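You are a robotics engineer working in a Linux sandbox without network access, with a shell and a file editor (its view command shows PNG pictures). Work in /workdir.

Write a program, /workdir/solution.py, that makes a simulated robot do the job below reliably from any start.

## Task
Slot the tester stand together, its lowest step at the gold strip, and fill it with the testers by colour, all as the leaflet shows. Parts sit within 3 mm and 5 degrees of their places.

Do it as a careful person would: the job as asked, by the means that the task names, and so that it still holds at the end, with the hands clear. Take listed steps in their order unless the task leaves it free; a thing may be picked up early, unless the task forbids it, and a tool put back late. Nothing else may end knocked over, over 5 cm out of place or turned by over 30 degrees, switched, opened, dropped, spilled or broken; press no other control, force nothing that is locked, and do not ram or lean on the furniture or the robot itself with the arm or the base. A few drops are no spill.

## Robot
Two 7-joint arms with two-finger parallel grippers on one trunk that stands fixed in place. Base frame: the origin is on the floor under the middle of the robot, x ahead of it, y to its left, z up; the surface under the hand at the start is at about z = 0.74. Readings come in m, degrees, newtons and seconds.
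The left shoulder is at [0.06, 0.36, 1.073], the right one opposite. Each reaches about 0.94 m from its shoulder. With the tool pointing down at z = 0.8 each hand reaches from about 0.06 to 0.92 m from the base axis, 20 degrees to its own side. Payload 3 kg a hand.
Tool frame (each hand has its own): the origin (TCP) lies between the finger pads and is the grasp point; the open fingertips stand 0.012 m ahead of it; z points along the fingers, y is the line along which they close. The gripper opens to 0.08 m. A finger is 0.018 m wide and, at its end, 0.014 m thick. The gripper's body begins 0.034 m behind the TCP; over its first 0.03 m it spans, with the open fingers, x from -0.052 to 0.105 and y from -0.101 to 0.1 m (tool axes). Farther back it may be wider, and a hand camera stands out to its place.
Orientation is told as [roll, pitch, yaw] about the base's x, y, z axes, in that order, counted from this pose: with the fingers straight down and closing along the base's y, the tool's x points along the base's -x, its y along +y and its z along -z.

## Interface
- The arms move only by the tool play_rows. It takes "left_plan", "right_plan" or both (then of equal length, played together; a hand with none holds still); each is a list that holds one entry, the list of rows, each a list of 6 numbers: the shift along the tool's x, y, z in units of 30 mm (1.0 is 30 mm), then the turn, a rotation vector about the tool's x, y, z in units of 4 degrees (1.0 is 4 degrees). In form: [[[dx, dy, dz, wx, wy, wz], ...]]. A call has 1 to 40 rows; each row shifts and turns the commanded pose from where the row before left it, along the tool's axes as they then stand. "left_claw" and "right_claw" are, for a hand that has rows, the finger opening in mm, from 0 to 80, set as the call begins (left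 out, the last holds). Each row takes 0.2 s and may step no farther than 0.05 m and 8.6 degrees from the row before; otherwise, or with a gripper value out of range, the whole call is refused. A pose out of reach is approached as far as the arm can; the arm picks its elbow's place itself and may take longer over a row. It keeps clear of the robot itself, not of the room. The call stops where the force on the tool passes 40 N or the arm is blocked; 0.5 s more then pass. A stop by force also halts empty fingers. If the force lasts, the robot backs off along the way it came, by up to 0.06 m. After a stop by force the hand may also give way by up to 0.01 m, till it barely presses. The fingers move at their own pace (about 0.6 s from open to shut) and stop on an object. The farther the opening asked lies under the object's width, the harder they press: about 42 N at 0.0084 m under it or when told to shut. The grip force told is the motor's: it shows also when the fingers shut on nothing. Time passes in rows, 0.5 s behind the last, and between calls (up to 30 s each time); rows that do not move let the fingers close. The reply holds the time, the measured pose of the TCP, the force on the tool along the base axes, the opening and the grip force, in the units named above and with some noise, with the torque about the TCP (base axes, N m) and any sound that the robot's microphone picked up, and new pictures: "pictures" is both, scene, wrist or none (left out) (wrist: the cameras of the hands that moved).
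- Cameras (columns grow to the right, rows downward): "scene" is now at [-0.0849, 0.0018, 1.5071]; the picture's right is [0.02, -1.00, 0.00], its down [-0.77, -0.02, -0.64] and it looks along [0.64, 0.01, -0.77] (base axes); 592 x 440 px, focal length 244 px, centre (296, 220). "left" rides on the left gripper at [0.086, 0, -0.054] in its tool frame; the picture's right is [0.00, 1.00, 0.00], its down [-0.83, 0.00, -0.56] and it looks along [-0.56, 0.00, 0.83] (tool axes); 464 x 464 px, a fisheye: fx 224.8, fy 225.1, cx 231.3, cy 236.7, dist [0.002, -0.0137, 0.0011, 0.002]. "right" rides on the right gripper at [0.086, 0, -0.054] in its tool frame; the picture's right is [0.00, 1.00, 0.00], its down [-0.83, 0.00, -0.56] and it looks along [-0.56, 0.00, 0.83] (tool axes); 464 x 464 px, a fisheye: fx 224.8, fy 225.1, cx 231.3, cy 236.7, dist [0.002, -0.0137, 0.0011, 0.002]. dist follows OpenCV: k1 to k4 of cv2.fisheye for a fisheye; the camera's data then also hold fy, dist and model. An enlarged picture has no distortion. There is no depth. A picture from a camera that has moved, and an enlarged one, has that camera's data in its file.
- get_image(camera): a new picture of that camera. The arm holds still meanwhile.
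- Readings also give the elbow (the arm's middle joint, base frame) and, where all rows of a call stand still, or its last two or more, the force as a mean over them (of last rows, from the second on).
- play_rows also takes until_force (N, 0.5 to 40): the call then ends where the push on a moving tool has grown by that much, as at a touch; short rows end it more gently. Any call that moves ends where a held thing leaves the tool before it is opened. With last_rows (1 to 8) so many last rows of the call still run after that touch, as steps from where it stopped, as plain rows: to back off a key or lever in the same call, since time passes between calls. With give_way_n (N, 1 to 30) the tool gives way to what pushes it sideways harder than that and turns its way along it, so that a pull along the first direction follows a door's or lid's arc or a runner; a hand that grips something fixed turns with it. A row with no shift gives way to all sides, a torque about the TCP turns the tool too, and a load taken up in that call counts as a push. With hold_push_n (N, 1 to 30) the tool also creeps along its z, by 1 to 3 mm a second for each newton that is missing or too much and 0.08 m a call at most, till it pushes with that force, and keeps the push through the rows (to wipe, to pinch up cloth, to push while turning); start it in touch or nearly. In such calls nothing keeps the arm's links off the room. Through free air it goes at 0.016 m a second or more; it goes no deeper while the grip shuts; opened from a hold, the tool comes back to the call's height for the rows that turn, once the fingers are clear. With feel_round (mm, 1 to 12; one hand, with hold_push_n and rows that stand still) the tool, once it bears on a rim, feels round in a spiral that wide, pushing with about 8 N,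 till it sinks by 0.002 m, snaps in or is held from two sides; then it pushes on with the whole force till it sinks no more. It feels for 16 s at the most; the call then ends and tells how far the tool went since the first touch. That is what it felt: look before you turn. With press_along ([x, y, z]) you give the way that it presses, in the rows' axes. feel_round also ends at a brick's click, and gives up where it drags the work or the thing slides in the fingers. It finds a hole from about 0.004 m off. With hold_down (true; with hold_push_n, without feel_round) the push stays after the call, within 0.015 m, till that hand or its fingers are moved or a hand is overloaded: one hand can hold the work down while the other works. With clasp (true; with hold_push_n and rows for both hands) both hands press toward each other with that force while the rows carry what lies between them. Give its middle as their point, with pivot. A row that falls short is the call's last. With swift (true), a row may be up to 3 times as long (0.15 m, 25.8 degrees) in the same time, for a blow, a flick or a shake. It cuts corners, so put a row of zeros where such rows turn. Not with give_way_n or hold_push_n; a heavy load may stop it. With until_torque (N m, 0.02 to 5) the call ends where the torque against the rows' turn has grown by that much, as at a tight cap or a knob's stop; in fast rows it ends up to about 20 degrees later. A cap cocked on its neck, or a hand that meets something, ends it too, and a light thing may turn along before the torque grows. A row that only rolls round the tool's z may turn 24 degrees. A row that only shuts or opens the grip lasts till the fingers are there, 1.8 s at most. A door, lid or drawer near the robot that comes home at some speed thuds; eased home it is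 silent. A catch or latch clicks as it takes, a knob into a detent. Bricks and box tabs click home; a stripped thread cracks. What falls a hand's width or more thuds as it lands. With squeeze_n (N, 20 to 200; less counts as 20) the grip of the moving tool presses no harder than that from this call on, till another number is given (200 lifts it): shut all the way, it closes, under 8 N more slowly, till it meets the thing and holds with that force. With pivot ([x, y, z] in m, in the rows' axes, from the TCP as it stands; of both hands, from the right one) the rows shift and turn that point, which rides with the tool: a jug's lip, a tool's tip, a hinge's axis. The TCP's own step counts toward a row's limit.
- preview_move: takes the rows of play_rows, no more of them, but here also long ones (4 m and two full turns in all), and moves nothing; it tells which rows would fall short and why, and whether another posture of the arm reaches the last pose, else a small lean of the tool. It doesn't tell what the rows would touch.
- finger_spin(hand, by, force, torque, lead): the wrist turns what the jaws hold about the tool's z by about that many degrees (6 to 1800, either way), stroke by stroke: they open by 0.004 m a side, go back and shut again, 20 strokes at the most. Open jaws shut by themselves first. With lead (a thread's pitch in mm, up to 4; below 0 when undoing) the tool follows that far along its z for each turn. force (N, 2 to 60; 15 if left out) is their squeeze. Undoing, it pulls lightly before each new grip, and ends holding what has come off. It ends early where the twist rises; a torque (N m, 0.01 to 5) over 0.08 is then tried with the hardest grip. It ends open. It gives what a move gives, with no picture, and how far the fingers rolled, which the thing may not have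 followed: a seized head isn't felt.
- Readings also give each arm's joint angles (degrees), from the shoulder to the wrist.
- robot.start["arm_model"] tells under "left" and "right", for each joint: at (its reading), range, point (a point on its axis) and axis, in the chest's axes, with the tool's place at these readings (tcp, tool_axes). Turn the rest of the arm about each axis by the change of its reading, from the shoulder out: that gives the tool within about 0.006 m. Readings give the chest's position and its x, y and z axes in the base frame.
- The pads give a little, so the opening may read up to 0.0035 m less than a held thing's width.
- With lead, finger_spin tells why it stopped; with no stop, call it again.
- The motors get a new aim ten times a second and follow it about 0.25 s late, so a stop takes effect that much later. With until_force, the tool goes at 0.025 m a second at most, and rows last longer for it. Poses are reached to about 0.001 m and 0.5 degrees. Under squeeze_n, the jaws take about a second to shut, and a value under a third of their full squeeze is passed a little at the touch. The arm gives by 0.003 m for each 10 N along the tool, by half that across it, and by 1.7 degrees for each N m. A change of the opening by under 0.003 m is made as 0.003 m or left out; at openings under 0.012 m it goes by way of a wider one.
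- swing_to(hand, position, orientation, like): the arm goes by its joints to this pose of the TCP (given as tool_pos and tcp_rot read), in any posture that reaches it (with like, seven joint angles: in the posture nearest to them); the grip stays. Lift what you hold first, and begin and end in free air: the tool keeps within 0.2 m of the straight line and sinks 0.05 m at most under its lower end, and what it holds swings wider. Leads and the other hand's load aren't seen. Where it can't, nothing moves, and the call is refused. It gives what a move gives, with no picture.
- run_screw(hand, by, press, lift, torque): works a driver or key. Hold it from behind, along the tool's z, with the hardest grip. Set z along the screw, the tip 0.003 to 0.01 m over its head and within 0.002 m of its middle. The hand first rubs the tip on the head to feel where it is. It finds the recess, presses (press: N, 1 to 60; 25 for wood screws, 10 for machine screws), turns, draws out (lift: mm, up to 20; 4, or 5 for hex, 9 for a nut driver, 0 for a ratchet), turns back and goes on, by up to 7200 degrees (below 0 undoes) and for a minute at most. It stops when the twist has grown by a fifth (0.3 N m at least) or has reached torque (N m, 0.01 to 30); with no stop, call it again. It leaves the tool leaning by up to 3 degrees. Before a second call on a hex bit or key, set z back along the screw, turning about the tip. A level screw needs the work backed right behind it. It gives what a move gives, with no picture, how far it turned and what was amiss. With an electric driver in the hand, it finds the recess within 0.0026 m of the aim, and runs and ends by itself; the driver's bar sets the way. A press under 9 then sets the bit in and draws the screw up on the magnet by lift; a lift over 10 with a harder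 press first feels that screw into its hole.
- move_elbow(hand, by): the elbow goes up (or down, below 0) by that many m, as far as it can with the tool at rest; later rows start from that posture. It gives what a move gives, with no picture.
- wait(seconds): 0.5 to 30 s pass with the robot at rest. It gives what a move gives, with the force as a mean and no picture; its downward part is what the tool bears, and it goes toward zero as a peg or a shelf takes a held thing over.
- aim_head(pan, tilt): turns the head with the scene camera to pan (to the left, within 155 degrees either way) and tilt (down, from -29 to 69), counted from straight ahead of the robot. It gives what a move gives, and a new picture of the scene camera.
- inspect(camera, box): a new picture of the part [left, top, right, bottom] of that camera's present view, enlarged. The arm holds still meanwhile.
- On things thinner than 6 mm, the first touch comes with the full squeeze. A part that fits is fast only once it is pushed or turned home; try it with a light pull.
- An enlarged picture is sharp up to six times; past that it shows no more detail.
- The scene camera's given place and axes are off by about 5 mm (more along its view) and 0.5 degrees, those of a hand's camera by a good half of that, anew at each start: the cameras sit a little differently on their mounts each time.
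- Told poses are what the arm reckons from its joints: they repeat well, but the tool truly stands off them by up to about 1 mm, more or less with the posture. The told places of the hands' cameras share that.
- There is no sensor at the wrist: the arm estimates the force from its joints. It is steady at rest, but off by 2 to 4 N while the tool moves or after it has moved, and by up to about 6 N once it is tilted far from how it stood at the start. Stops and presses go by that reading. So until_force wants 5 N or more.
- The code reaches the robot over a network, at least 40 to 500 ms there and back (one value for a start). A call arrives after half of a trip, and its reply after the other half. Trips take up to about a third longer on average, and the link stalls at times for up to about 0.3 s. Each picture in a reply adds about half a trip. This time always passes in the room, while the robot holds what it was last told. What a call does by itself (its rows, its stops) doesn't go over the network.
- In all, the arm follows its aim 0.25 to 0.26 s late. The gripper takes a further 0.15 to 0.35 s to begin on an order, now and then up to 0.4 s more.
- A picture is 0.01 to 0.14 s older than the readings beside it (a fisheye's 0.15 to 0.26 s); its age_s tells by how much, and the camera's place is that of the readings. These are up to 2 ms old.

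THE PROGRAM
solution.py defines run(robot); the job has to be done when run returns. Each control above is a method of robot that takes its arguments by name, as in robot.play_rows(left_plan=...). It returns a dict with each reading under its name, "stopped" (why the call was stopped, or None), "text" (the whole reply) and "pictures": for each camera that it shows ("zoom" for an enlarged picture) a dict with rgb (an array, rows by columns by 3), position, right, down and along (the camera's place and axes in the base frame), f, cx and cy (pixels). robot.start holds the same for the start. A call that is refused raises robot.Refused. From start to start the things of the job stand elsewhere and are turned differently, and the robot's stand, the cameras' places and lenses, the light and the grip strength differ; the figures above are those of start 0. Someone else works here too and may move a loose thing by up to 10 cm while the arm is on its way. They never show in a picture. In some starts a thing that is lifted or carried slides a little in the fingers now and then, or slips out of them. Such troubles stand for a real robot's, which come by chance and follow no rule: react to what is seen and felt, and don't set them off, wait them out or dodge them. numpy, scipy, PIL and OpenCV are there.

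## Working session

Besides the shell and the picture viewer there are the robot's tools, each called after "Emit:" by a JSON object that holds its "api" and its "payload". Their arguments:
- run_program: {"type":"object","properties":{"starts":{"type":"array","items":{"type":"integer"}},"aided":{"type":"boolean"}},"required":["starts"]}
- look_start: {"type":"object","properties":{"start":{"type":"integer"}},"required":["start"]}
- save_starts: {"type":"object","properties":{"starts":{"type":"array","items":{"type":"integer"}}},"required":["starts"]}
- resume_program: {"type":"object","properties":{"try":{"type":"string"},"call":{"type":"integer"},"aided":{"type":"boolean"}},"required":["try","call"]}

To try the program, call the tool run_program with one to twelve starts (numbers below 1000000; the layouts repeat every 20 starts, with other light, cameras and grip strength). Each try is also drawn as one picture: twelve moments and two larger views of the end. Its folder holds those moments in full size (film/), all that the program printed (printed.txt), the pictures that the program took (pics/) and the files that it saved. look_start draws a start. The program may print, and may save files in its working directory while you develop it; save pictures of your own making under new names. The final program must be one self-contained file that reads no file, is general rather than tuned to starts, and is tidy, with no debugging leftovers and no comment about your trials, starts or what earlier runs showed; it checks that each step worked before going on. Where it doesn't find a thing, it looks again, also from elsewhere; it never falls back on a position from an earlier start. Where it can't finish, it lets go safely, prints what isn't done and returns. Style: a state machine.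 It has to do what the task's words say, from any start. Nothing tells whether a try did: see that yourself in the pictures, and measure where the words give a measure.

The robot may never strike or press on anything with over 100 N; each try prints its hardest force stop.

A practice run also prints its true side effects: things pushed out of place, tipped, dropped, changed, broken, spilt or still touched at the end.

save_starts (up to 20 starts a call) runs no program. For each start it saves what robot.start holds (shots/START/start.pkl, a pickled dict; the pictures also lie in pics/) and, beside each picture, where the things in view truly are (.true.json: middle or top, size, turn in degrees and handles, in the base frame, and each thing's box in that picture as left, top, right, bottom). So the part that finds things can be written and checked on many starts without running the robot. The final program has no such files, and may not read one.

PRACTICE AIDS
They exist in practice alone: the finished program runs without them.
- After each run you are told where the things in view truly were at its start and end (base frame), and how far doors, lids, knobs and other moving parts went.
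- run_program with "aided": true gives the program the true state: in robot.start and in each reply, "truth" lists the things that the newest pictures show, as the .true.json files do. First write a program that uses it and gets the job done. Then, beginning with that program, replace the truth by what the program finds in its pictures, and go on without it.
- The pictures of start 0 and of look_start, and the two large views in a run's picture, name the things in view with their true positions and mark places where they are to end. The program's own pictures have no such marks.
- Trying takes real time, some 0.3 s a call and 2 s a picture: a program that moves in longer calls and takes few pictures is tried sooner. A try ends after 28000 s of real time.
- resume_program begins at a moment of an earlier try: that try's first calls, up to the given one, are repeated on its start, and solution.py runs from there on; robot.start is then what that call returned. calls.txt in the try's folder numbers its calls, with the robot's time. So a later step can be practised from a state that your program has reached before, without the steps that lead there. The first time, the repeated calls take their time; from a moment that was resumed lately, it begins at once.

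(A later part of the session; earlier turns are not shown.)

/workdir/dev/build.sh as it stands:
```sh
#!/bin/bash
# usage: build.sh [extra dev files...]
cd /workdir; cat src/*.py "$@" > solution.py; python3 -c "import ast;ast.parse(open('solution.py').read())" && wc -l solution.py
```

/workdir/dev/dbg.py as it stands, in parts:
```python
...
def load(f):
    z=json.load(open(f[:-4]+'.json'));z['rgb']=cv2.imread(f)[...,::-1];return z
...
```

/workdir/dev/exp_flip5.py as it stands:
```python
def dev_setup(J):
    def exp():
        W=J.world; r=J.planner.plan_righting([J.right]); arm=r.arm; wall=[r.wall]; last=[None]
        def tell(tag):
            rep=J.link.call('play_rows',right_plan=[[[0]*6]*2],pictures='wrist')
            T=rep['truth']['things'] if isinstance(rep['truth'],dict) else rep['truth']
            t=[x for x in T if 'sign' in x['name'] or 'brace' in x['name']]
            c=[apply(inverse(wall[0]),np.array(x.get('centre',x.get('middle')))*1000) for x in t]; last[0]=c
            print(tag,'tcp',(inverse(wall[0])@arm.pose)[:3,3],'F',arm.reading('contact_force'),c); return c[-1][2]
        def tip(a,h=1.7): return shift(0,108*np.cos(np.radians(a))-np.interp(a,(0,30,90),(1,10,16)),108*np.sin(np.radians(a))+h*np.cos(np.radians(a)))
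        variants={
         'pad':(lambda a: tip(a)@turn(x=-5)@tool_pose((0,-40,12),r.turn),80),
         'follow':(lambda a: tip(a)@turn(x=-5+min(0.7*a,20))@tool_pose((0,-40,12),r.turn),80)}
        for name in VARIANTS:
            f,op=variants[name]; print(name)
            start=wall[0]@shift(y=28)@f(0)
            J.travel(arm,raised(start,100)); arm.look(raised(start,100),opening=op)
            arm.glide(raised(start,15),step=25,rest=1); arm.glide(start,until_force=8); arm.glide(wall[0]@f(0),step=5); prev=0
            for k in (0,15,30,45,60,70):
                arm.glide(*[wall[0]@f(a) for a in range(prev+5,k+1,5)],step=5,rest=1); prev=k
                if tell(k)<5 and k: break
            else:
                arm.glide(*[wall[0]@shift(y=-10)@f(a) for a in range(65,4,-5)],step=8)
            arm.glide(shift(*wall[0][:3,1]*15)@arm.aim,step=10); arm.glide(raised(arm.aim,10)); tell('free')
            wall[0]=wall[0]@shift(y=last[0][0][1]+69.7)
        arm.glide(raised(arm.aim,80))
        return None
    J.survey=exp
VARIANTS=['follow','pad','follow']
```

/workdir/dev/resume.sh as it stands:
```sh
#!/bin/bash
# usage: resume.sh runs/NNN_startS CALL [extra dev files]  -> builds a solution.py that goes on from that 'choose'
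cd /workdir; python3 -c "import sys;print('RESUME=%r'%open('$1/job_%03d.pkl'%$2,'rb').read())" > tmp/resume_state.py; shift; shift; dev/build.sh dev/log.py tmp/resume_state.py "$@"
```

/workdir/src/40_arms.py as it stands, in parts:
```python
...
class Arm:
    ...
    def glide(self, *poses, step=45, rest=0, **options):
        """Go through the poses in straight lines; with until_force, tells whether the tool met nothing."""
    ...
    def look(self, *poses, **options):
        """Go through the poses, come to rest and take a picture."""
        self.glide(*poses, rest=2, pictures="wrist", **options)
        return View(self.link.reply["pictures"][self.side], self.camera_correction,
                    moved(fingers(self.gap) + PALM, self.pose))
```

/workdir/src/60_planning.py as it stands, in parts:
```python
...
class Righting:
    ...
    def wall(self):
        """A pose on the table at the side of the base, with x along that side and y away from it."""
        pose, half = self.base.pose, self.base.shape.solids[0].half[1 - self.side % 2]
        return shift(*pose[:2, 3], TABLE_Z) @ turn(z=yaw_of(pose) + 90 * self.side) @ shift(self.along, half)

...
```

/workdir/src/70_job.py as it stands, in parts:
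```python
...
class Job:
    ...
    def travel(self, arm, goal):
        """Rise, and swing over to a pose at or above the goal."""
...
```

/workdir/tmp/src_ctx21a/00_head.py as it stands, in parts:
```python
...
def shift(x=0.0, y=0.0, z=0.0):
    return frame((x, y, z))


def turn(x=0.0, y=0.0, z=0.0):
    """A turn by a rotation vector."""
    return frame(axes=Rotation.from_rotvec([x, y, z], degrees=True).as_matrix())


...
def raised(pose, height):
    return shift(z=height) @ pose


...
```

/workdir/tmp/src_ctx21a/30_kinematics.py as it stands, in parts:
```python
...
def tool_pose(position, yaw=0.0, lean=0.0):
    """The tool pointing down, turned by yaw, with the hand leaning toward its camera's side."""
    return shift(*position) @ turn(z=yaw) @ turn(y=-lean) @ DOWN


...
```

Emit:
{"api": "resume_program", "payload": {"try": "069_start7", "call": 125, "aided": true}}

```text
start 7: the program ran to its end; ended at 285 s after 52 calls; force stops 0; side effects: none; picture: runs/079_start7/film.png
truly, at the start (base frame, m): stand plinth middle [0.738, 0.064, 0.753], turned -105.0 degrees; stepped cheek middle [0.807, -0.163, 0.82], turned -4.0 degrees; stepped cheek middle [0.803, -0.213, 0.82], turned -4.0 degrees; cross brace middle [0.8, -0.262, 0.766], turned -4.0 degrees; header sign middle [0.796, -0.312, 0.801], turned -4.0 degrees; tester pot middle [0.512, -0.166, 0.76], turned -174.0 degrees; tester pot middle [0.62, 0.466, 0.76], turned 97.0 degrees; tester pot middle [0.597, -0.199, 0.76], turned 18.0 degrees; pot shelf middle [0.695, 0.359, 0.746], turned 3.0 degrees; tester dropper middle [0.515, 0.023, 0.784], turned 33.0 degrees; tester dropper middle [0.479, -0.316, 0.784], turned -100.0 degrees; tester dropper middle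 [0.5, 0.399, 0.784], turned -58.0 degrees; tester dropper middle [0.499, -0.058, 0.784], turned 74.0 degrees; bottle shelf middle [0.719, 0.279, 0.746], turned -2.0 degrees; tester spray middle [0.481, 0.275, 0.784], turned 23.0 degrees; tester spray middle [0.496, 0.189, 0.784], turned 140.0 degrees
truly, at the end (base frame, m): stand plinth middle [0.678, 0.059, 0.753], turned -101.0 degrees; stepped cheek middle [0.703, 0.164, 0.826], turned -11.0 degrees; stepped cheek middle [0.662, -0.048, 0.826], turned -11.0 degrees; cross brace middle [0.805, -0.218, 0.766], turned -4.0 degrees; header sign middle [0.8, -0.359, 0.743], turned -4.0 degrees; tester pot middle [0.512, -0.166, 0.76], turned -174.0 degrees; tester pot middle [0.62, 0.466, 0.76], turned 97.0 degrees; tester pot middle [0.597, -0.199, 0.76], turned 18.0 degrees; pot shelf middle [0.695, 0.359, 0.746], turned 3.0 degrees; tester dropper middle [0.515, 0.023, 0.784], turned 33.0 degrees; tester dropper middle [0.479, -0.316, 0.784], turned -100.0 degrees; tester dropper middle [0.5, 0.399, 0.784], turned -58.0 degrees; tester dropper middle [0.499, -0.058, 0.784], turned 74.0 degrees; bottle shelf middle [0.719, 0.279, 0.746], turned -2.0 degrees; tester spray middle [0.481, 0.275, 0.784], turned 23.0 degrees; tester spray middle [0.496, 0.189, 0.784], turned 140.0 degrees
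follow
0 tcp [ 0.4 70.7 17.1] F [ 3.2 -6.3 -0.8] [array([ -0.7, -70.4,  26. ]), array([-7.5, 54.4,  3. ])]
15 tcp [-0.6 58.3 38.5] F [ 0.6 -6.2 -0.6] [array([ -0.2, -77.4,  26. ]), array([-8. , 46.4, 16. ])]
30 tcp [-0.7 40.  56.8] F [0.7 0.2 0.5] [array([ -0.2, -78.4,  26. ]), array([-8. , 46.4,  3. ])]
free tcp [-0.1 54.8 66.6] F [-0.7  1.2  0.1] [array([ -0.2, -78.4,  26. ]), array([-8. , 46.4,  3. ])]
pad
0 tcp [ 0.1 70.  17. ] F [ 2.3 -5.6  0.7] [array([ -0.1, -70.7,  26. ]), array([-7.9, 54.1,  3. ])]
15 tcp [-0.2 61.7 46.2] F [ 1.4 -7.  -0.5] [array([ -0.7, -75.8,  26. ]), array([-8.5, 48. , 17. ])]
30 tcp [ 0.7 41.6 70.1] F [ 0.9 -1.5 -1.4] [array([ -0.4, -80.7,  26. ]), array([-8.2, 44. ,  3. ])]
free tcp [ 0.1 56.6 79.6] F [ 1.2  2.1 -1.3] [array([ -0.4, -80.7,  26. ]), array([-8.2, 44. ,  3. ])]
follow
0 tcp [ 0.3 70.7 16.8] F [ 1.4 -6.7 -1. ] [array([ -0.4, -69.7,  26. ]), array([-8.2, 55.1,  3. ])]
15 tcp [-0.6 60.7 38.6] F [ 0.6 -9.3  0.9] [array([ -1.1, -73.8,  26. ]), array([-7.8, 49.1, 18. ])]
30 tcp [-0.7 44.5 60.4] F [ -0.4 -13.8   5.7] [array([ -0.9, -76.8,  26. ]), array([-9.1, 40. , 31. ])]
45 tcp [-0.3 21.3 80.2] F [ -1.5 -11.5   7.1] [array([ -2.3, -84.9,  26. ]), array([-9. , 23.9, 41. ])]
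60 tcp [-0.3 -2.6 98.4] F [ 1.5 -8.5 10.7] [array([ -2.3, -84.9,  26. ]), array([-8.2, 13. , 49. ])]
70 tcp [ -0.2 -21.  105.7] F [-2.3 -8.  14.6] [array([ -2.3, -84.9,  26. ]), array([-8.6,  3.9, 53. ])]
free tcp [ 3.1 67.6 23.2] F [ 1.3 -0.6 -0.9] [array([ -2.6, -94.9,  26. ]), array([-7.6, 46.1,  3. ])]
```

```bash
cd /workdir && python3 - <<'EOF'
s=open('dev/exp_flip5.py').read()
a=s.index("        variants={"); b=s.index("        arm.glide(raised(arm.aim,80))\n        return")
s=s[:a]+'''        for tilt,da in VARIANTS:
            f=lambda a: tip(a)@turn(x=-5+min(0.7*a,tilt))@tool_pose((0,-40,12),r.turn); print(tilt,da)
            start=wall[0]@shift(y=28)@f(0)
            J.travel(arm,raised(start,100)); arm.look(raised(start,100),opening=80)
            arm.glide(raised(start,15),step=25,rest=1); arm.glide(start,until_force=8)
            arm.glide(*[wall[0]@shift(y=y)@f(0) for y in (20,12,6,2,0,-1)],*[wall[0]@f(a) for a in range(da,71,da)],step=40,rest=1)
            if tell(70)>5:
                arm.glide(*[wall[0]@shift(y=-6)@f(a) for a in range(65,4,-5)],step=8)
            arm.glide(shift(*wall[0][:3,1]*15)@arm.aim,step=10); arm.glide(raised(arm.aim,10)); tell('free')
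            wall[0]=wall[0]@shift(y=last[0][0][1]+69.7)
'''+s[b:]
s=s.replace("VARIANTS=['follow','pad','follow']","VARIANTS=[(0,10),(20,10),(0,5),(20,5)]").replace("(1,10,16)","(2,13,19)")
open('dev/exp_flip6.py','w').write(s)
EOF
dev/resume.sh runs/070_start4 120 dev/exp_flip6.py
```

```text
2549 solution.py
```

Emit:
{"api": "resume_program", "payload": {"try": "070_start4", "call": 121, "aided": true}}

```text
start 4: the program ran to its end; ended at 266 s after 38 calls; force stops 0; side effects: none; picture: runs/080_start4/film.png
truly, at the start (base frame, m): stand plinth middle [0.592, -0.071, 0.753], turned -86.0 degrees; stepped cheek middle [0.632, -0.265, 0.82], turned -1.0 degrees; stepped cheek middle [0.631, -0.315, 0.82], turned -1.0 degrees; cross brace middle [0.629, -0.365, 0.766], turned -1.0 degrees; header sign middle [0.628, -0.415, 0.801], turned -1.0 degrees; tester pot middle [0.422, -0.031, 0.76], turned 132.0 degrees; tester pot middle [0.355, 0.161, 0.76], turned -76.0 degrees; tester pot middle [0.347, -0.376, 0.76], turned 179.0 degrees; pot shelf middle [0.604, 0.214, 0.746], turned 0.0 degrees; tester dropper middle [0.401, 0.284, 0.784], turned -179.0 degrees; tester dropper middle [0.407, -0.422, 0.784], turned -167.0 degrees; tester dropper middle [0.33, -0.268, 0.784], turned 80.0 degrees; tester dropper middle [0.373, 0.098, 0.784], turned -157.0 degrees; bottle shelf middle [0.567, 0.128, 0.746], turned -2.0 degrees; tester spray middle [0.424, -0.296, 0.784], turned 43.0 degrees; tester spray middle [0.353, -0.158, 0.784], turned 22.0 degrees
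truly, at the end (base frame, m): stand plinth middle [0.592, -0.071, 0.753], turned -86.0 degrees; stepped cheek middle [0.59, 0.037, 0.826], turned 4.0 degrees; stepped cheek middle [0.604, -0.178, 0.826], turned 4.0 degrees; cross brace middle [0.626, -0.325, 0.766], turned 4.0 degrees; header sign middle [0.691, -0.447, 0.743], turned 4.0 degrees; tester pot middle [0.422, -0.031, 0.76], turned 132.0 degrees; tester pot middle [0.355, 0.161, 0.76], turned -76.0 degrees; tester pot middle [0.347, -0.376, 0.76], turned 179.0 degrees; pot shelf middle [0.604, 0.214, 0.746], turned 0.0 degrees; tester dropper middle [0.401, 0.284, 0.784], turned -179.0 degrees; tester dropper middle [0.407, -0.422, 0.784], turned -167.0 degrees; tester dropper middle [0.33, -0.268, 0.784], turned 80.0 degrees; tester dropper middle [0.373, 0.098, 0.784], turned -157.0 degrees; bottle shelf middle [0.567, 0.128, 0.746], turned -2.0 degrees; tester spray middle [0.424, -0.296, 0.784], turned 43.0 degrees; tester spray middle [0.353, -0.158, 0.784], turned 22.0 degrees
0 10
70 tcp [ -0.1 -18.8 117.8] F [ 0.8  0.3 -1.4] [array([ 62. , -81.7,  26. ]), array([ 0.1, 41.9,  3. ])]
free tcp [  0.3  -4.3 127.8] F [-0.2  0.6 -1.4] [array([ 62. , -81.7,  26. ]), array([ 0.1, 41.9,  3. ])]
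20 10
70 tcp [  0.7 -21.5 103.6] F [ 1.6  0.2 -1. ] [array([ 63.3, -80.7,  26. ]), array([-0.6, 41.9,  3. ])]
free tcp [  0.4  -6.8 113.5] F [ 0.3  0.9 -3.5] [array([ 63.3, -80.7,  26. ]), array([-0.6, 41.9,  3. ])]
0 5
70 tcp [  0.5 -18.5 117.8] F [ 0.   0.9 -1.3] [array([ 63.5, -79.7,  26. ]), array([-1.3, 40.8,  3. ])]
free tcp [  0.3  -3.8 127.5] F [-1.2  1.3 -2.5] [array([ 63.5, -79.7,  26. ]), array([-1.3, 40.8,  3. ])]
20 5
70 tcp [  0.2 -21.1 103.4] F [-0.8 -0.2 -2.4] [array([ 64.6, -75.7,  26. ]), array([-3.2, 44.8,  3. ])]
free tcp [  0.4  -6.7 113.7] F [ 0.5  0.7 -1.2] [array([ 64.6, -75.7,  26. ]), array([-3.2, 44.8,  3. ])]
```

```bash
cd /workdir && for r in 071 072 073 074 075; do echo == $r; cut -c1-150 runs/${r}_start4/printed.txt | head -20; done; ls runs/079_start7/pics | head -40
```

```text
== 071
touch tip [ -0.  155.2   2.3] F [-0.8 -0.7 -0.4] [array([ 686., -498.,  743.])]
start tip [  0.  155.    2.8] F [ 1.4  0.4 -0.5] [array([ 686., -498.,  743.])]
1 tip [  0.5 114.    3.5] F [-0.7  0.2 -0.2] [array([ 686., -494.,  743.])]
2 tip [  0.1 109.9   3.9] F [ 1.4 -2.8 -0.6] [array([ 687., -491.,  743.])]
3 tip [ -0.3 106.6  12.2] F [-0.1 -3.  -2.3] [array([ 687., -487.,  747.])]
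4 tip [ -0.3 105.3  21.9] F [ 0.8 -2.7 -2.2] [array([ 687., -487.,  752.])]
5 tip [ -0.1 100.9  30.3] F [ 0.   2.8 -2.4] [array([ 687., -488.,  743.])]
6 tip [ -0.1 100.4  39.3] F [-0.9  0.7 -1.5] [array([ 687., -488.,  743.])]
8 tip [ 0.2 92.6 56.2] F [-0.6  0.2 -2.9] [array([ 687., -488.,  743.])]
10 tip [-0.1 81.1 71.1] F [ 0.4  0.7 -2.2] [array([ 687., -488.,  743.])]
12 tip [ 0.1 67.8 83.5] F [ 1.1 -1.7 -2.3] [array([ 687., -488.,  743.])]
14 tip [ 0.2 52.2 93.9] F [-0.9 -0.9 -3.4] [array([ 687., -488.,  743.])]
16 tip [ -0.3  35.2 101.4] F [ 1.8  0.8 -1.6] [array([ 687., -488.,  743.])]
18 tip [ -0.4  17.  105.3] F [ 1.6 -0.7 -1.1] [array([ 687., -488.,  743.])]
20 tip [  0.5  -1.6 108. ] F [-0.3  0.6  0. ] [array([ 687., -488.,  743.])]
== 072
30 tip [ 0.4 85.6 56.1] F [-0.4  1.3 -1.2] [array([ 60.8, -74.7,  26. ]), array([-0.1, 49.9,  3. ])]
60 tip [-0.3 40.7 93.6] F [-0.7  0.2 -0.7] [array([ 60.8, -74.7,  26. ]), array([-0.1, 49.9,  3. ])]
90 tip [  0.6 -15.5 107.3] F [ 0.7  0.3 -0.1] [array([ 60.8, -74.7,  26. ]), array([-0.1, 49.9,  3. ])]
free tip [  0.1 -16.  176.9] F [ 0.   0.6 -0.2] [array([ 60.8, -74.7,  26. ]), array([-0.1, 49.9,  3. ])]
== 073
0 tip [  0.3 109.6   2.8] F [ 0.4 -2.4  0.2] [array([ 60.7, -69.7,  26. ]), array([-0.2, 54.9,  3. ])]
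3 tip [  0.1 107.3   8.8] F [ 1.3 -5.  -1.7] [array([ 60.8, -71.7,  26. ]), array([-0.2, 52.9,  6. ])]
6 tip [ -0.1 106.4  14.1] F [ 1.7 -4.6 -2.1] [array([ 60.8, -71.7,  26. ]), array([-0.1, 51.9,  8. ])]
8 tip [  0.1 105.5  17.7] F [ 0.8 -3.8 -1.6] [array([ 60.8, -72.7,  26. ]), array([-0.1, 51.9, 10. ])]
10 tip [ -0.1 104.5  21.3] F [ 0.1 -3.3 -2.6] [array([ 60.8, -72.7,  26. ]), array([-0.1, 50.9, 12. ])]
12 tip [ -0.3 103.4  25.7] F [ 0.3 -3.7 -2. ] [array([ 60.8, -72.7,  26. ]), array([-0.1, 49.9, 14. ])]
14 tip [ -0.2 101.4  29.7] F [ 0.6 -1.7 -2.2] [array([ 60.8, -73.7,  26. ]), array([-0.1, 48.9, 16. ])]
17 tip [-0.5 99.1 34.7] F [-0.4 -4.8 -0.6] [array([ 60.8, -74.7,  26. ]), array([-1. , 46.9, 18. ])]
== 074
0 tip [  0.  109.5   2.6] F [ 1.7 -3.2  0. ] [array([ 60.7, -69.7,  26. ]), array([ 0.8, 54.9,  3. ])]
3 tip [ -0.8 106.9   8.9] F [ 2.5 -4.1 -1.8] [array([ 60.8, -71.7,  26. ]), array([-0.2, 52.9,  6. ])]
6 tip [ -0.9 106.5  14.3] F [ 1.7 -2.9 -2.3] [array([ 60.8, -71.7,  26. ]), array([-0.1, 51.9,  9. ])]
8 tip [ -0.6 105.4  17.9] F [ 2.2 -2.2 -2.1] [array([ 60.8, -72.7,  26. ]), array([-0.1, 50.9, 11. ])]
10 tip [ -0.6 104.2  22. ] F [ 2.1 -3.2 -1.8] [array([ 60.8, -72.7,  26. ]), array([-0.1, 50.9, 12. ])]
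12 tip [ -0.4 103.3  25.9] F [-0.9 -2.6 -1.1] [array([ 60.8, -72.7,  26. ]), array([-0.1, 49.9, 14. ])]
14 tip [ -0.5 101.2  29.7] F [ 1.4 -2.5  0. ] [array([ 60.8, -73.7,  26. ]), array([-0.1, 48.9, 16. ])]
17 tip [-0.8 99.3 35.4] F [ 0.4 -3.3 -1. ] [array([ 60.8, -74.7,  26. ]), array([-0. , 46.9, 19. ])]
19 tip [ 0.3 95.8 38.1] F [ 1.7  1.4 -1.7] [array([ 60.8, -74.7,  26. ]), array([-1.1, 48.9,  3. ])]
21 tip [ 0.2 93.4 41.3] F [ 0.8 -0.3 -2.9] [array([ 60.8, -74.7,  26. ]), array([-1.1, 48.9,  3. ])]
23 tip [-0.7 93.9 44.4] F [-0.4  0.8 -1.8] [array([ 60.8, -74.7,  26. ]), array([-1.1, 48.9,  3. ])]
25 tip [-0.  91.6 48.3] F [ 0.4 -1.8 -2.9] [array([ 60.8, -74.7,  26. ]), array([-1.1, 48.9,  3. ])]
28 tip [-0.6 88.5 53.2] F [ 0.2 -0.4 -1.7] [array([ 60.8, -74.7,  26. ]), array([-1.1, 48.9,  3. ])]
31 tip [-0.2 85.  58.3] F [ 0.   1.2 -2.6] [array([ 60.8, -74.7,  26. ]), array([-1.1, 48.9,  3. ])]
35 tip [-0.  79.5 64.3] F [-0.2  2.1 -1.6] [array([ 60.8, -74.7,  26. ]), array([-1.1, 48.9,  3. ])]
40 tip [-0.3 72.7 71.5] F [ 0.8 -0.9 -0.5] [array([ 60.8, -74.7,  26. ]), array([-1.1, 48.9,  3. ])]
== 075
side
12 tcp [  0.3 114.7  35.3] F [ 1.1 -3.6 -3.8] [array([ 60.8, -71.7,  26. ]), array([ 0.9, 51.9, 14. ])]
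24 tcp [  0.1 103.   57.6] F [ 0.7 -4.7  0.1] [array([ 60.9, -76.7,  26. ]), array([ 1. , 43.9, 25. ])]
36 tcp [ 0.1 87.3 75.7] F [-0.2 -1.7 -0.3] [array([ 60.9, -78.7,  26. ]), array([ 0.3, 34.9, 36. ])]
51 tcp [-0.3 65.8 95.7] F [ 0.5  0.6 -1. ] [array([ 60.9, -78.7,  26. ]), array([ 0.5, 23.9, 46. ])]
69 tcp [  0.   37.1 112.4] F [ 0.1  0.2 -2. ] [array([ 60.9, -78.7,  26. ]), array([ 0.9,  8.9, 53. ])]
90 tcp [  0.1  -3.  119.8] F [ 0.   0.2 -1.3] [array([ 60.9, -78.7,  26. ]), array([  0.4, -12.1,  23. ])]
free tcp [  0.3  -2.9 209.8] F [ 0.5  0.9 -1.1] [array([ 60.9, -78.7,  26. ]), array([  0.4, -12.1,  23. ])]
follow
12 tcp [-0.4 74.  35.1] F [ 0.4 -2.7 -3.1] [array([ 62.2, -80.7,  26. ]), array([  1.9, -25.1,  26. ])]
24 tcp [ 0.4 62.2 51.1] F [-0.3 -4.6 -2.1] [array([ 63.4, -88.6,  26. ]), array([  4.1, -34. ,  31. ])]
36 tcp [ 0.  49.1 69.9] F [ 1.2 -5.4 -0.4] [array([ 63.6, -97.6,  26. ]), array([  4.3, -45. ,  40. ])]
51 tcp [-0.1 31.1 92.6] F [  1.7 -10.4   5.3] [array([  64.7, -101.6,   26. ]), array([  4.6, -56. ,  51. ])]
69 tcp [ -1.2  -3.2 112.9] F [  2.  -15.2  16.8] [array([  63.9, -110.6,   26. ]), array([  4.1, -79. ,  64. ])]
Not done: cross brace, pot shelf, middle shelf, top shelf, header sign, pink spray, purple spray, teal spray, black spray, brown dropper, red dropper,
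153_zoom.json
153_zoom.png
154_scene.json
154_scene.png
156_right.json
156_right.png
162_right.json
162_right.png
164_right.json
164_right.png
166_right.json
166_right.png
169_right.json
169_right.png
172_right.json
172_right.png
178_right.json
178_right.png
180_right.json
180_right.png
182_right.json
182_right.png
186_right.json
186_right.png
188_right.json
188_right.png
193_right.json
193_right.png
196_right.json
196_right.png
198_right.json
198_right.png
200_right.json
200_right.png
202_right.json
202_right.png
204_right.json
204_right.png
209_right.json
209_right.png
```

```bash
cd /workdir && ls runs/074_start4/pics/*.png | tail -19 | tr '\n' ' '; python3 - <<'EOF'
import glob,cv2,numpy as np
fs=sorted(glob.glob('/workdir/runs/074_start4/pics/*_right.png'))[-16:]
ims=[cv2.imread(f) for f in (fs[0],fs[3],fs[7],fs[8])]
cv2.imwrite('/workdir/tmp/m.png',np.vstack([np.hstack([cv2.resize(i[150:400,60:410],None,fx=2,fy=2,interpolation=cv2.INTER_CUBIC) for i in ims[k:k+2]]) for k in (0,2)]))
EOF
```

```text
runs/074_start4/pics/151_zoom.png runs/074_start4/pics/152_scene.png runs/074_start4/pics/154_right.png runs/074_start4/pics/158_right.png runs/074_start4/pics/161_right.png runs/074_start4/pics/163_right.png runs/074_start4/pics/165_right.png runs/074_start4/pics/167_right.png runs/074_start4/pics/169_right.png runs/074_start4/pics/171_right.png runs/074_start4/pics/174_right.png runs/074_start4/pics/176_right.png runs/074_start4/pics/178_right.png runs/074_start4/pics/180_right.png runs/074_start4/pics/182_right.png runs/074_start4/pics/184_right.png runs/074_start4/pics/186_right.png runs/074_start4/pics/189_right.png runs/074_start4/pics/191_right.png 
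```

View /workdir/tmp/m.png

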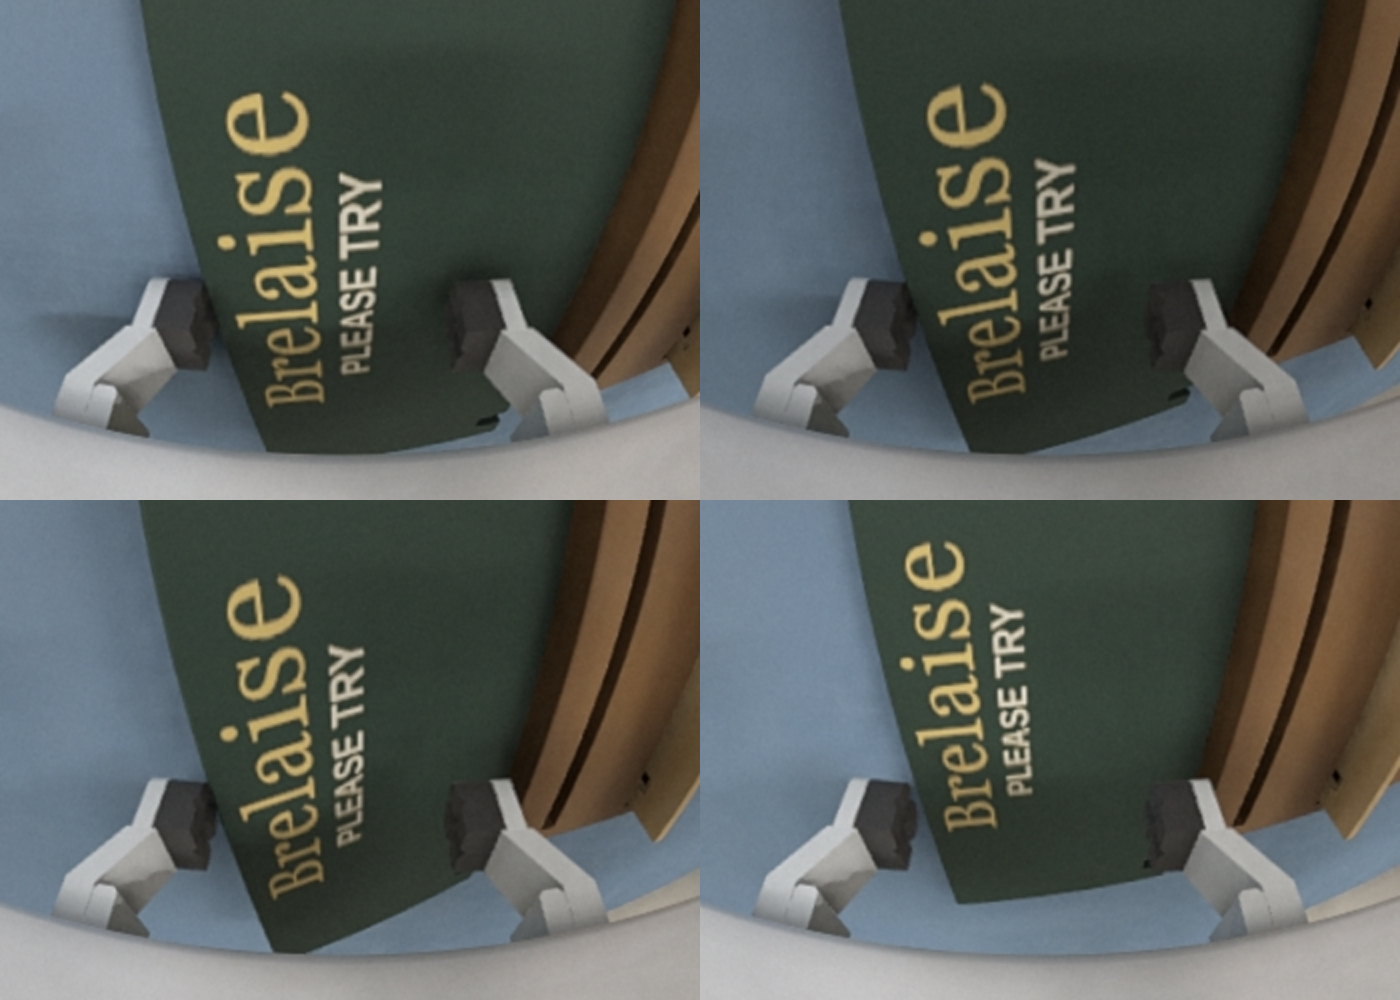

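```bash
cd /workdir; cat tmp/st.py; grep -n "def table_outline" -A28 src/*.py; cat src/30_kinematics.py | sed -n 1,140p; python3 - <<'EOF'
import pickle,glob,numpy as np
for r in sorted(glob.glob('/workdir/runs/067_start*')):
    f=sorted(glob.glob(r+'/job_*.pkl'))[0]; st=pickle.load(open(f,'rb')); t=st['table'].reshape(-1,2)
    print(r[-12:],len(t),t.min(0).round(),t.max(0).round(), st['things']['header sign'][1], np.round(st['things'][[k for k in st['things'] if 'rack' in k][0]][0][:2,3]))
EOF
```

```text
# load a Job from a job_###.pkl (offline)
exec(open('/workdir/dev/dbg.py').read())
np.set_printoptions(precision=1,suppress=True,linewidth=200)
class R:
    class Refused(Exception): pass
def set_arm(a,pose,gap=None):
    j=a.chain.solve([pose])[0][0]; ang=Rotation.from_matrix((pose@inverse(DOWN))[:3,:3]).as_euler('xyz',degrees=True)
    a.link.reply=dict(a.link.reply,**{a.side+'_tool_pos':pose[:3,3]/1000,a.side+'_tcp_rot':ang,a.side+'_joint angles':j}); a.aim=pose
    if gap is not None: a.link.reply[a.side+'_finger_gap']=gap/1000
def job_of(d,n):
    st=pickle.load(open(f'/workdir/runs/{d}/job_{n:03d}.pkl','rb')); s=int(d.split('start')[1])%20
    r=R(); r.start=pickle.load(open(f'/workdir/shots/{s}/start.pkl','rb')); r.start.update(st['start']); J=Job(r)
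    nm=lambda p:getattr(p,'name',getattr(p,'side',None)); P={nm(x):x for x in J.world.things+J.arms}; P[None]=None
    for k,(l,p,f) in st['things'].items(): P[k].local,P[k].parent,P[k].grasped,P[k].grip=l,P[p],l,(P[k].grips or [None])[0]
    for a,c,m in zip(J.arms,st['corr'],st['aim']): a.camera_correction=c; set_arm(a,m)
    J.scene_correction,J.world.table,J.workplace=st['scene'],st['table'].reshape(-1,2),st['workplace']
    return J,P
src/25_finding.py:200:def table_outline(view):
src/25_finding.py-201-    """The convex outline of the table's top; seen at two levels, so that its side faces are left out."""
src/25_finding.py-202-    xs, ys = np.arange(100, 1100, CELL), np.arange(-850, 850, CELL)
src/25_finding.py-203-    levels = [grid(xs, ys, [z]).reshape(len(xs), len(ys), 3) for z in (TABLE_Z, TABLE_Z - 30)]
src/25_finding.py-204-    outlines = []
src/25_finding.py-205-    for points in levels:
src/25_finding.py-206-        blue = sample(view.share(["table", "shade"]), view.pixels(points)) > 0.6
src/25_finding.py-207-        wide = cv2.morphologyEx(blue.astype(np.uint8), cv2.MORPH_OPEN, np.ones((9, 9), np.uint8))
src/25_finding.py-208-        outlines.append(cv2.convexHull(points[wide > 0][:, :2].astype(np.float32)))
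src/25_finding.py-209-    return overlap(*outlines)
src/25_finding.py-210-
src/25_finding.py-211-
src/25_finding.py-212-def overlap(outline, other):
src/25_finding.py-213-    """The outline of what two convex outlines have in common."""
src/25_finding.py-214-    corners = cv2.intersectConvexConvex(np.float32(outline), np.float32(other))[1]
src/25_finding.py-215-    return np.float32(outline) if corners is None else corners[:, 0]

# ---------------------------------------------------------------------------------------------------
# The hand and the arm as geometry
# ---------------------------------------------------------------------------------------------------

DOWN = turn(y=180)  # the tool with its fingers straight down, closing along y, its camera toward -x
PALM = [box(-18, 18, -101, 101, -105, -34), box(-52, -18, -17, 17, -81, -45)]
CAMERA_AND_WRIST = [box(75, 110, -13, 13, -81, -47), box(18, 85, -13, 13, -102, -72), cylinder(90, -150, -108),
                    cylinder(50, -260, -150)]


def fingers(opening):
    return [box(-9, 9, side * opening / 2, side * (opening / 2 + thickness), *span)
            for side in (-1, 1) for thickness, span in ((14.5, (-12, 12)), (21, (-22, -12)), (26, (-34, -22)))]


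@cache
def hand_skin(opening):
    return np.concatenate([solid.skin(7) for solid in fingers(opening)]
                          + [solid.skin(12) for solid in PALM + CAMERA_AND_WRIST])


def tool_pose(position, yaw=0.0, lean=0.0):
    """The tool pointing down, turned by yaw, with the hand leaning toward its camera's side."""
    return shift(*position) @ turn(z=yaw) @ turn(y=-lean) @ DOWN


class Chain:
    """An arm's joints; works on many postures at once."""
    LIMB_RADIUS = 58

    def __init__(self, model, chest):
        self.rest = np.array(model["at"], float)
        self.axes = unit(model["axis"]) @ chest[:3, :3].T
        self.points = apply(chest, np.array(model["point"]) * 1000)
        self.low, self.high = np.array(model["range"], float).T
        axes = Rotation.from_matrix(np.array(model["tool_axes"]).T).as_matrix()
        self.tool = chest @ frame(np.array(model["tcp"]) * 1000, axes)
        self.shoulder = self.points[0]
        self.upper_arm = cylinder(165, -90, 340).moved(frame(self.shoulder))  # with the room kept free round it

    def forward(self, joints):
        """The tool's poses, and each joint's axis and point."""
        pose = np.tile(np.eye(4), (len(joints), 1, 1))
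        axes, points = [], []
        for axis, point, angle in zip(self.axes, self.points, np.radians(joints - self.rest).T):
            axes.append(pose[:, :3, :3] @ axis)
            points.append(pose[:, :3, :3] @ point + pose[:, :3, 3])
            step = np.tile(np.eye(4), (len(joints), 1, 1))
            step[:, :3, :3] = Rotation.from_rotvec(angle[:, None] * axis).as_matrix()
            step[:, :3, 3] = point - step[:, :3, :3] @ point
            pose = pose @ step
        return pose @ self.tool, np.stack(axes, 1), np.stack(points, 1)

    def limbs(self, joints):
        """The middles of balls that fill the forearm, with its bulge at one side of the wrist."""
        _, axes, points = self.forward(joints)
        line = points[:, 3, None] + (points[:, 4] - points[:, 3])[:, None] * np.linspace(0, 1, 7)[:, None]
        return np.concatenate([line, line[:, -2:] + 72 * np.sign(self.axes[0, 2]) * axes[:, 5, None]], 1)

    def limb_gaps(self, joints, solids):
        return clearance(self.limbs(joints), solids) - self.LIMB_RADIUS

    def first_guess(self, poses):
        """Elbow-up postures that face the poses, with the last joint turned to suit them."""
        offset = poses[:, :3, 3] - 200 * poses[:, :3, 2] - self.shoulder
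        joints = np.tile([0.0, 25, 0, 95, 0, 60, 0], (len(poses), 1))
        joints[:, 0] = np.degrees(np.arctan2(offset[:, 1], offset[:, 0])) * np.sign(self.axes[0, 2])
        tools, axes, _ = self.forward(joints)
        across = np.cross(tools[:, :3, 1], poses[:, :3, 1])
        roll = np.arctan2((across * axes[:, 6]).sum(1), (tools[:, :3, 1] * poses[:, :3, 1]).sum(1))
        joints[:, 6] = np.degrees(roll)
        return joints

    def solve(self, poses, guess=None):
        """Postures for the poses, upright or near the guess, and the room to the joints' ends; < 0 if out of reach."""
        poses = np.asarray(poses)
        joints = self.first_guess(poses) if guess is None else np.array(np.broadcast_to(guess, (len(poses), 7)))
        low = np.maximum(self.low, [-180, -180, -180, 30, -180, -180, -360])
        upright = np.array([0, 0, 0.25, 0, 0.05, 0, 0]) * (guess is None)
        middle = (self.low[6] + self.high[6]) / 2
        for step in range(30):
            if guess is None:
                joints[:, 6] = (joints[:, 6] - middle + 180) % 360 - 180 + middle
            tools, axes, points = self.forward(joints)
            twist = Rotation.from_matrix(poses[:, :3, :3] @ tools[:, :3, :3].transpose(0, 2, 1)).as_rotvec()
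            error = np.c_[(poses[:, :3, 3] - tools[:, :3, 3]) / 300, twist]
            jacobian = np.concatenate([np.cross(axes, tools[:, None, :3, 3] - points) / 300, axes], 2)
            solver = jacobian @ np.linalg.inv(jacobian.transpose(0, 2, 1) @ jacobian + 0.002 * np.eye(6))
            crowding = np.maximum(low + 25 - joints, 0) - np.maximum(joints + 25 - self.high, 0)
            wish = np.radians(0.8 * crowding - upright * joints)[..., None] * (step < 24)
            change = wish + solver @ (error[..., None] - jacobian.transpose(0, 2, 1) @ wish)
            joints += np.clip(np.degrees(change[..., 0]), -20, 20)
        room = np.minimum(joints - low, self.high - joints).min(1)
        return joints, np.where(np.abs(error).max(1) < 0.003, room, -99.0)
067_start424 13 [ 280. -794.] [976. 614.] rack [ 629. -341.]
067_start425 14 [ 296. -682.] [1008.  738.] rack [ 621. -284.]
067_start426 12 [ 288. -714.] [980. 678.] rack [ 602. -325.]
067_start427 9 [ 444. -622.] [1096.  766.] rack [ 803. -240.]
067_start428 15 [ 288. -726.] [1004.  678.] rack [ 595. -305.]
067_start429 17 [ 384. -574.] [1068.  806.] rack [ 722. -151.]
067_start430 15 [ 292. -674.] [996. 730.] rack [ 595. -288.]
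067_start431 15 [ 272. -626.] [964. 770.] rack [ 566. -180.]
067_start432 11 [ 384. -738.] [1076.  646.] rack [ 725. -319.]
067_start433 14 [ 388. -770.] [1076.  606.] rack [ 714. -396.]
067_start434 12 [ 348. -718.] [1044.  682.] rack [ 657. -314.]
067_start435 15 [ 184. -726.] [864. 658.] rack [ 483. -354.]
```

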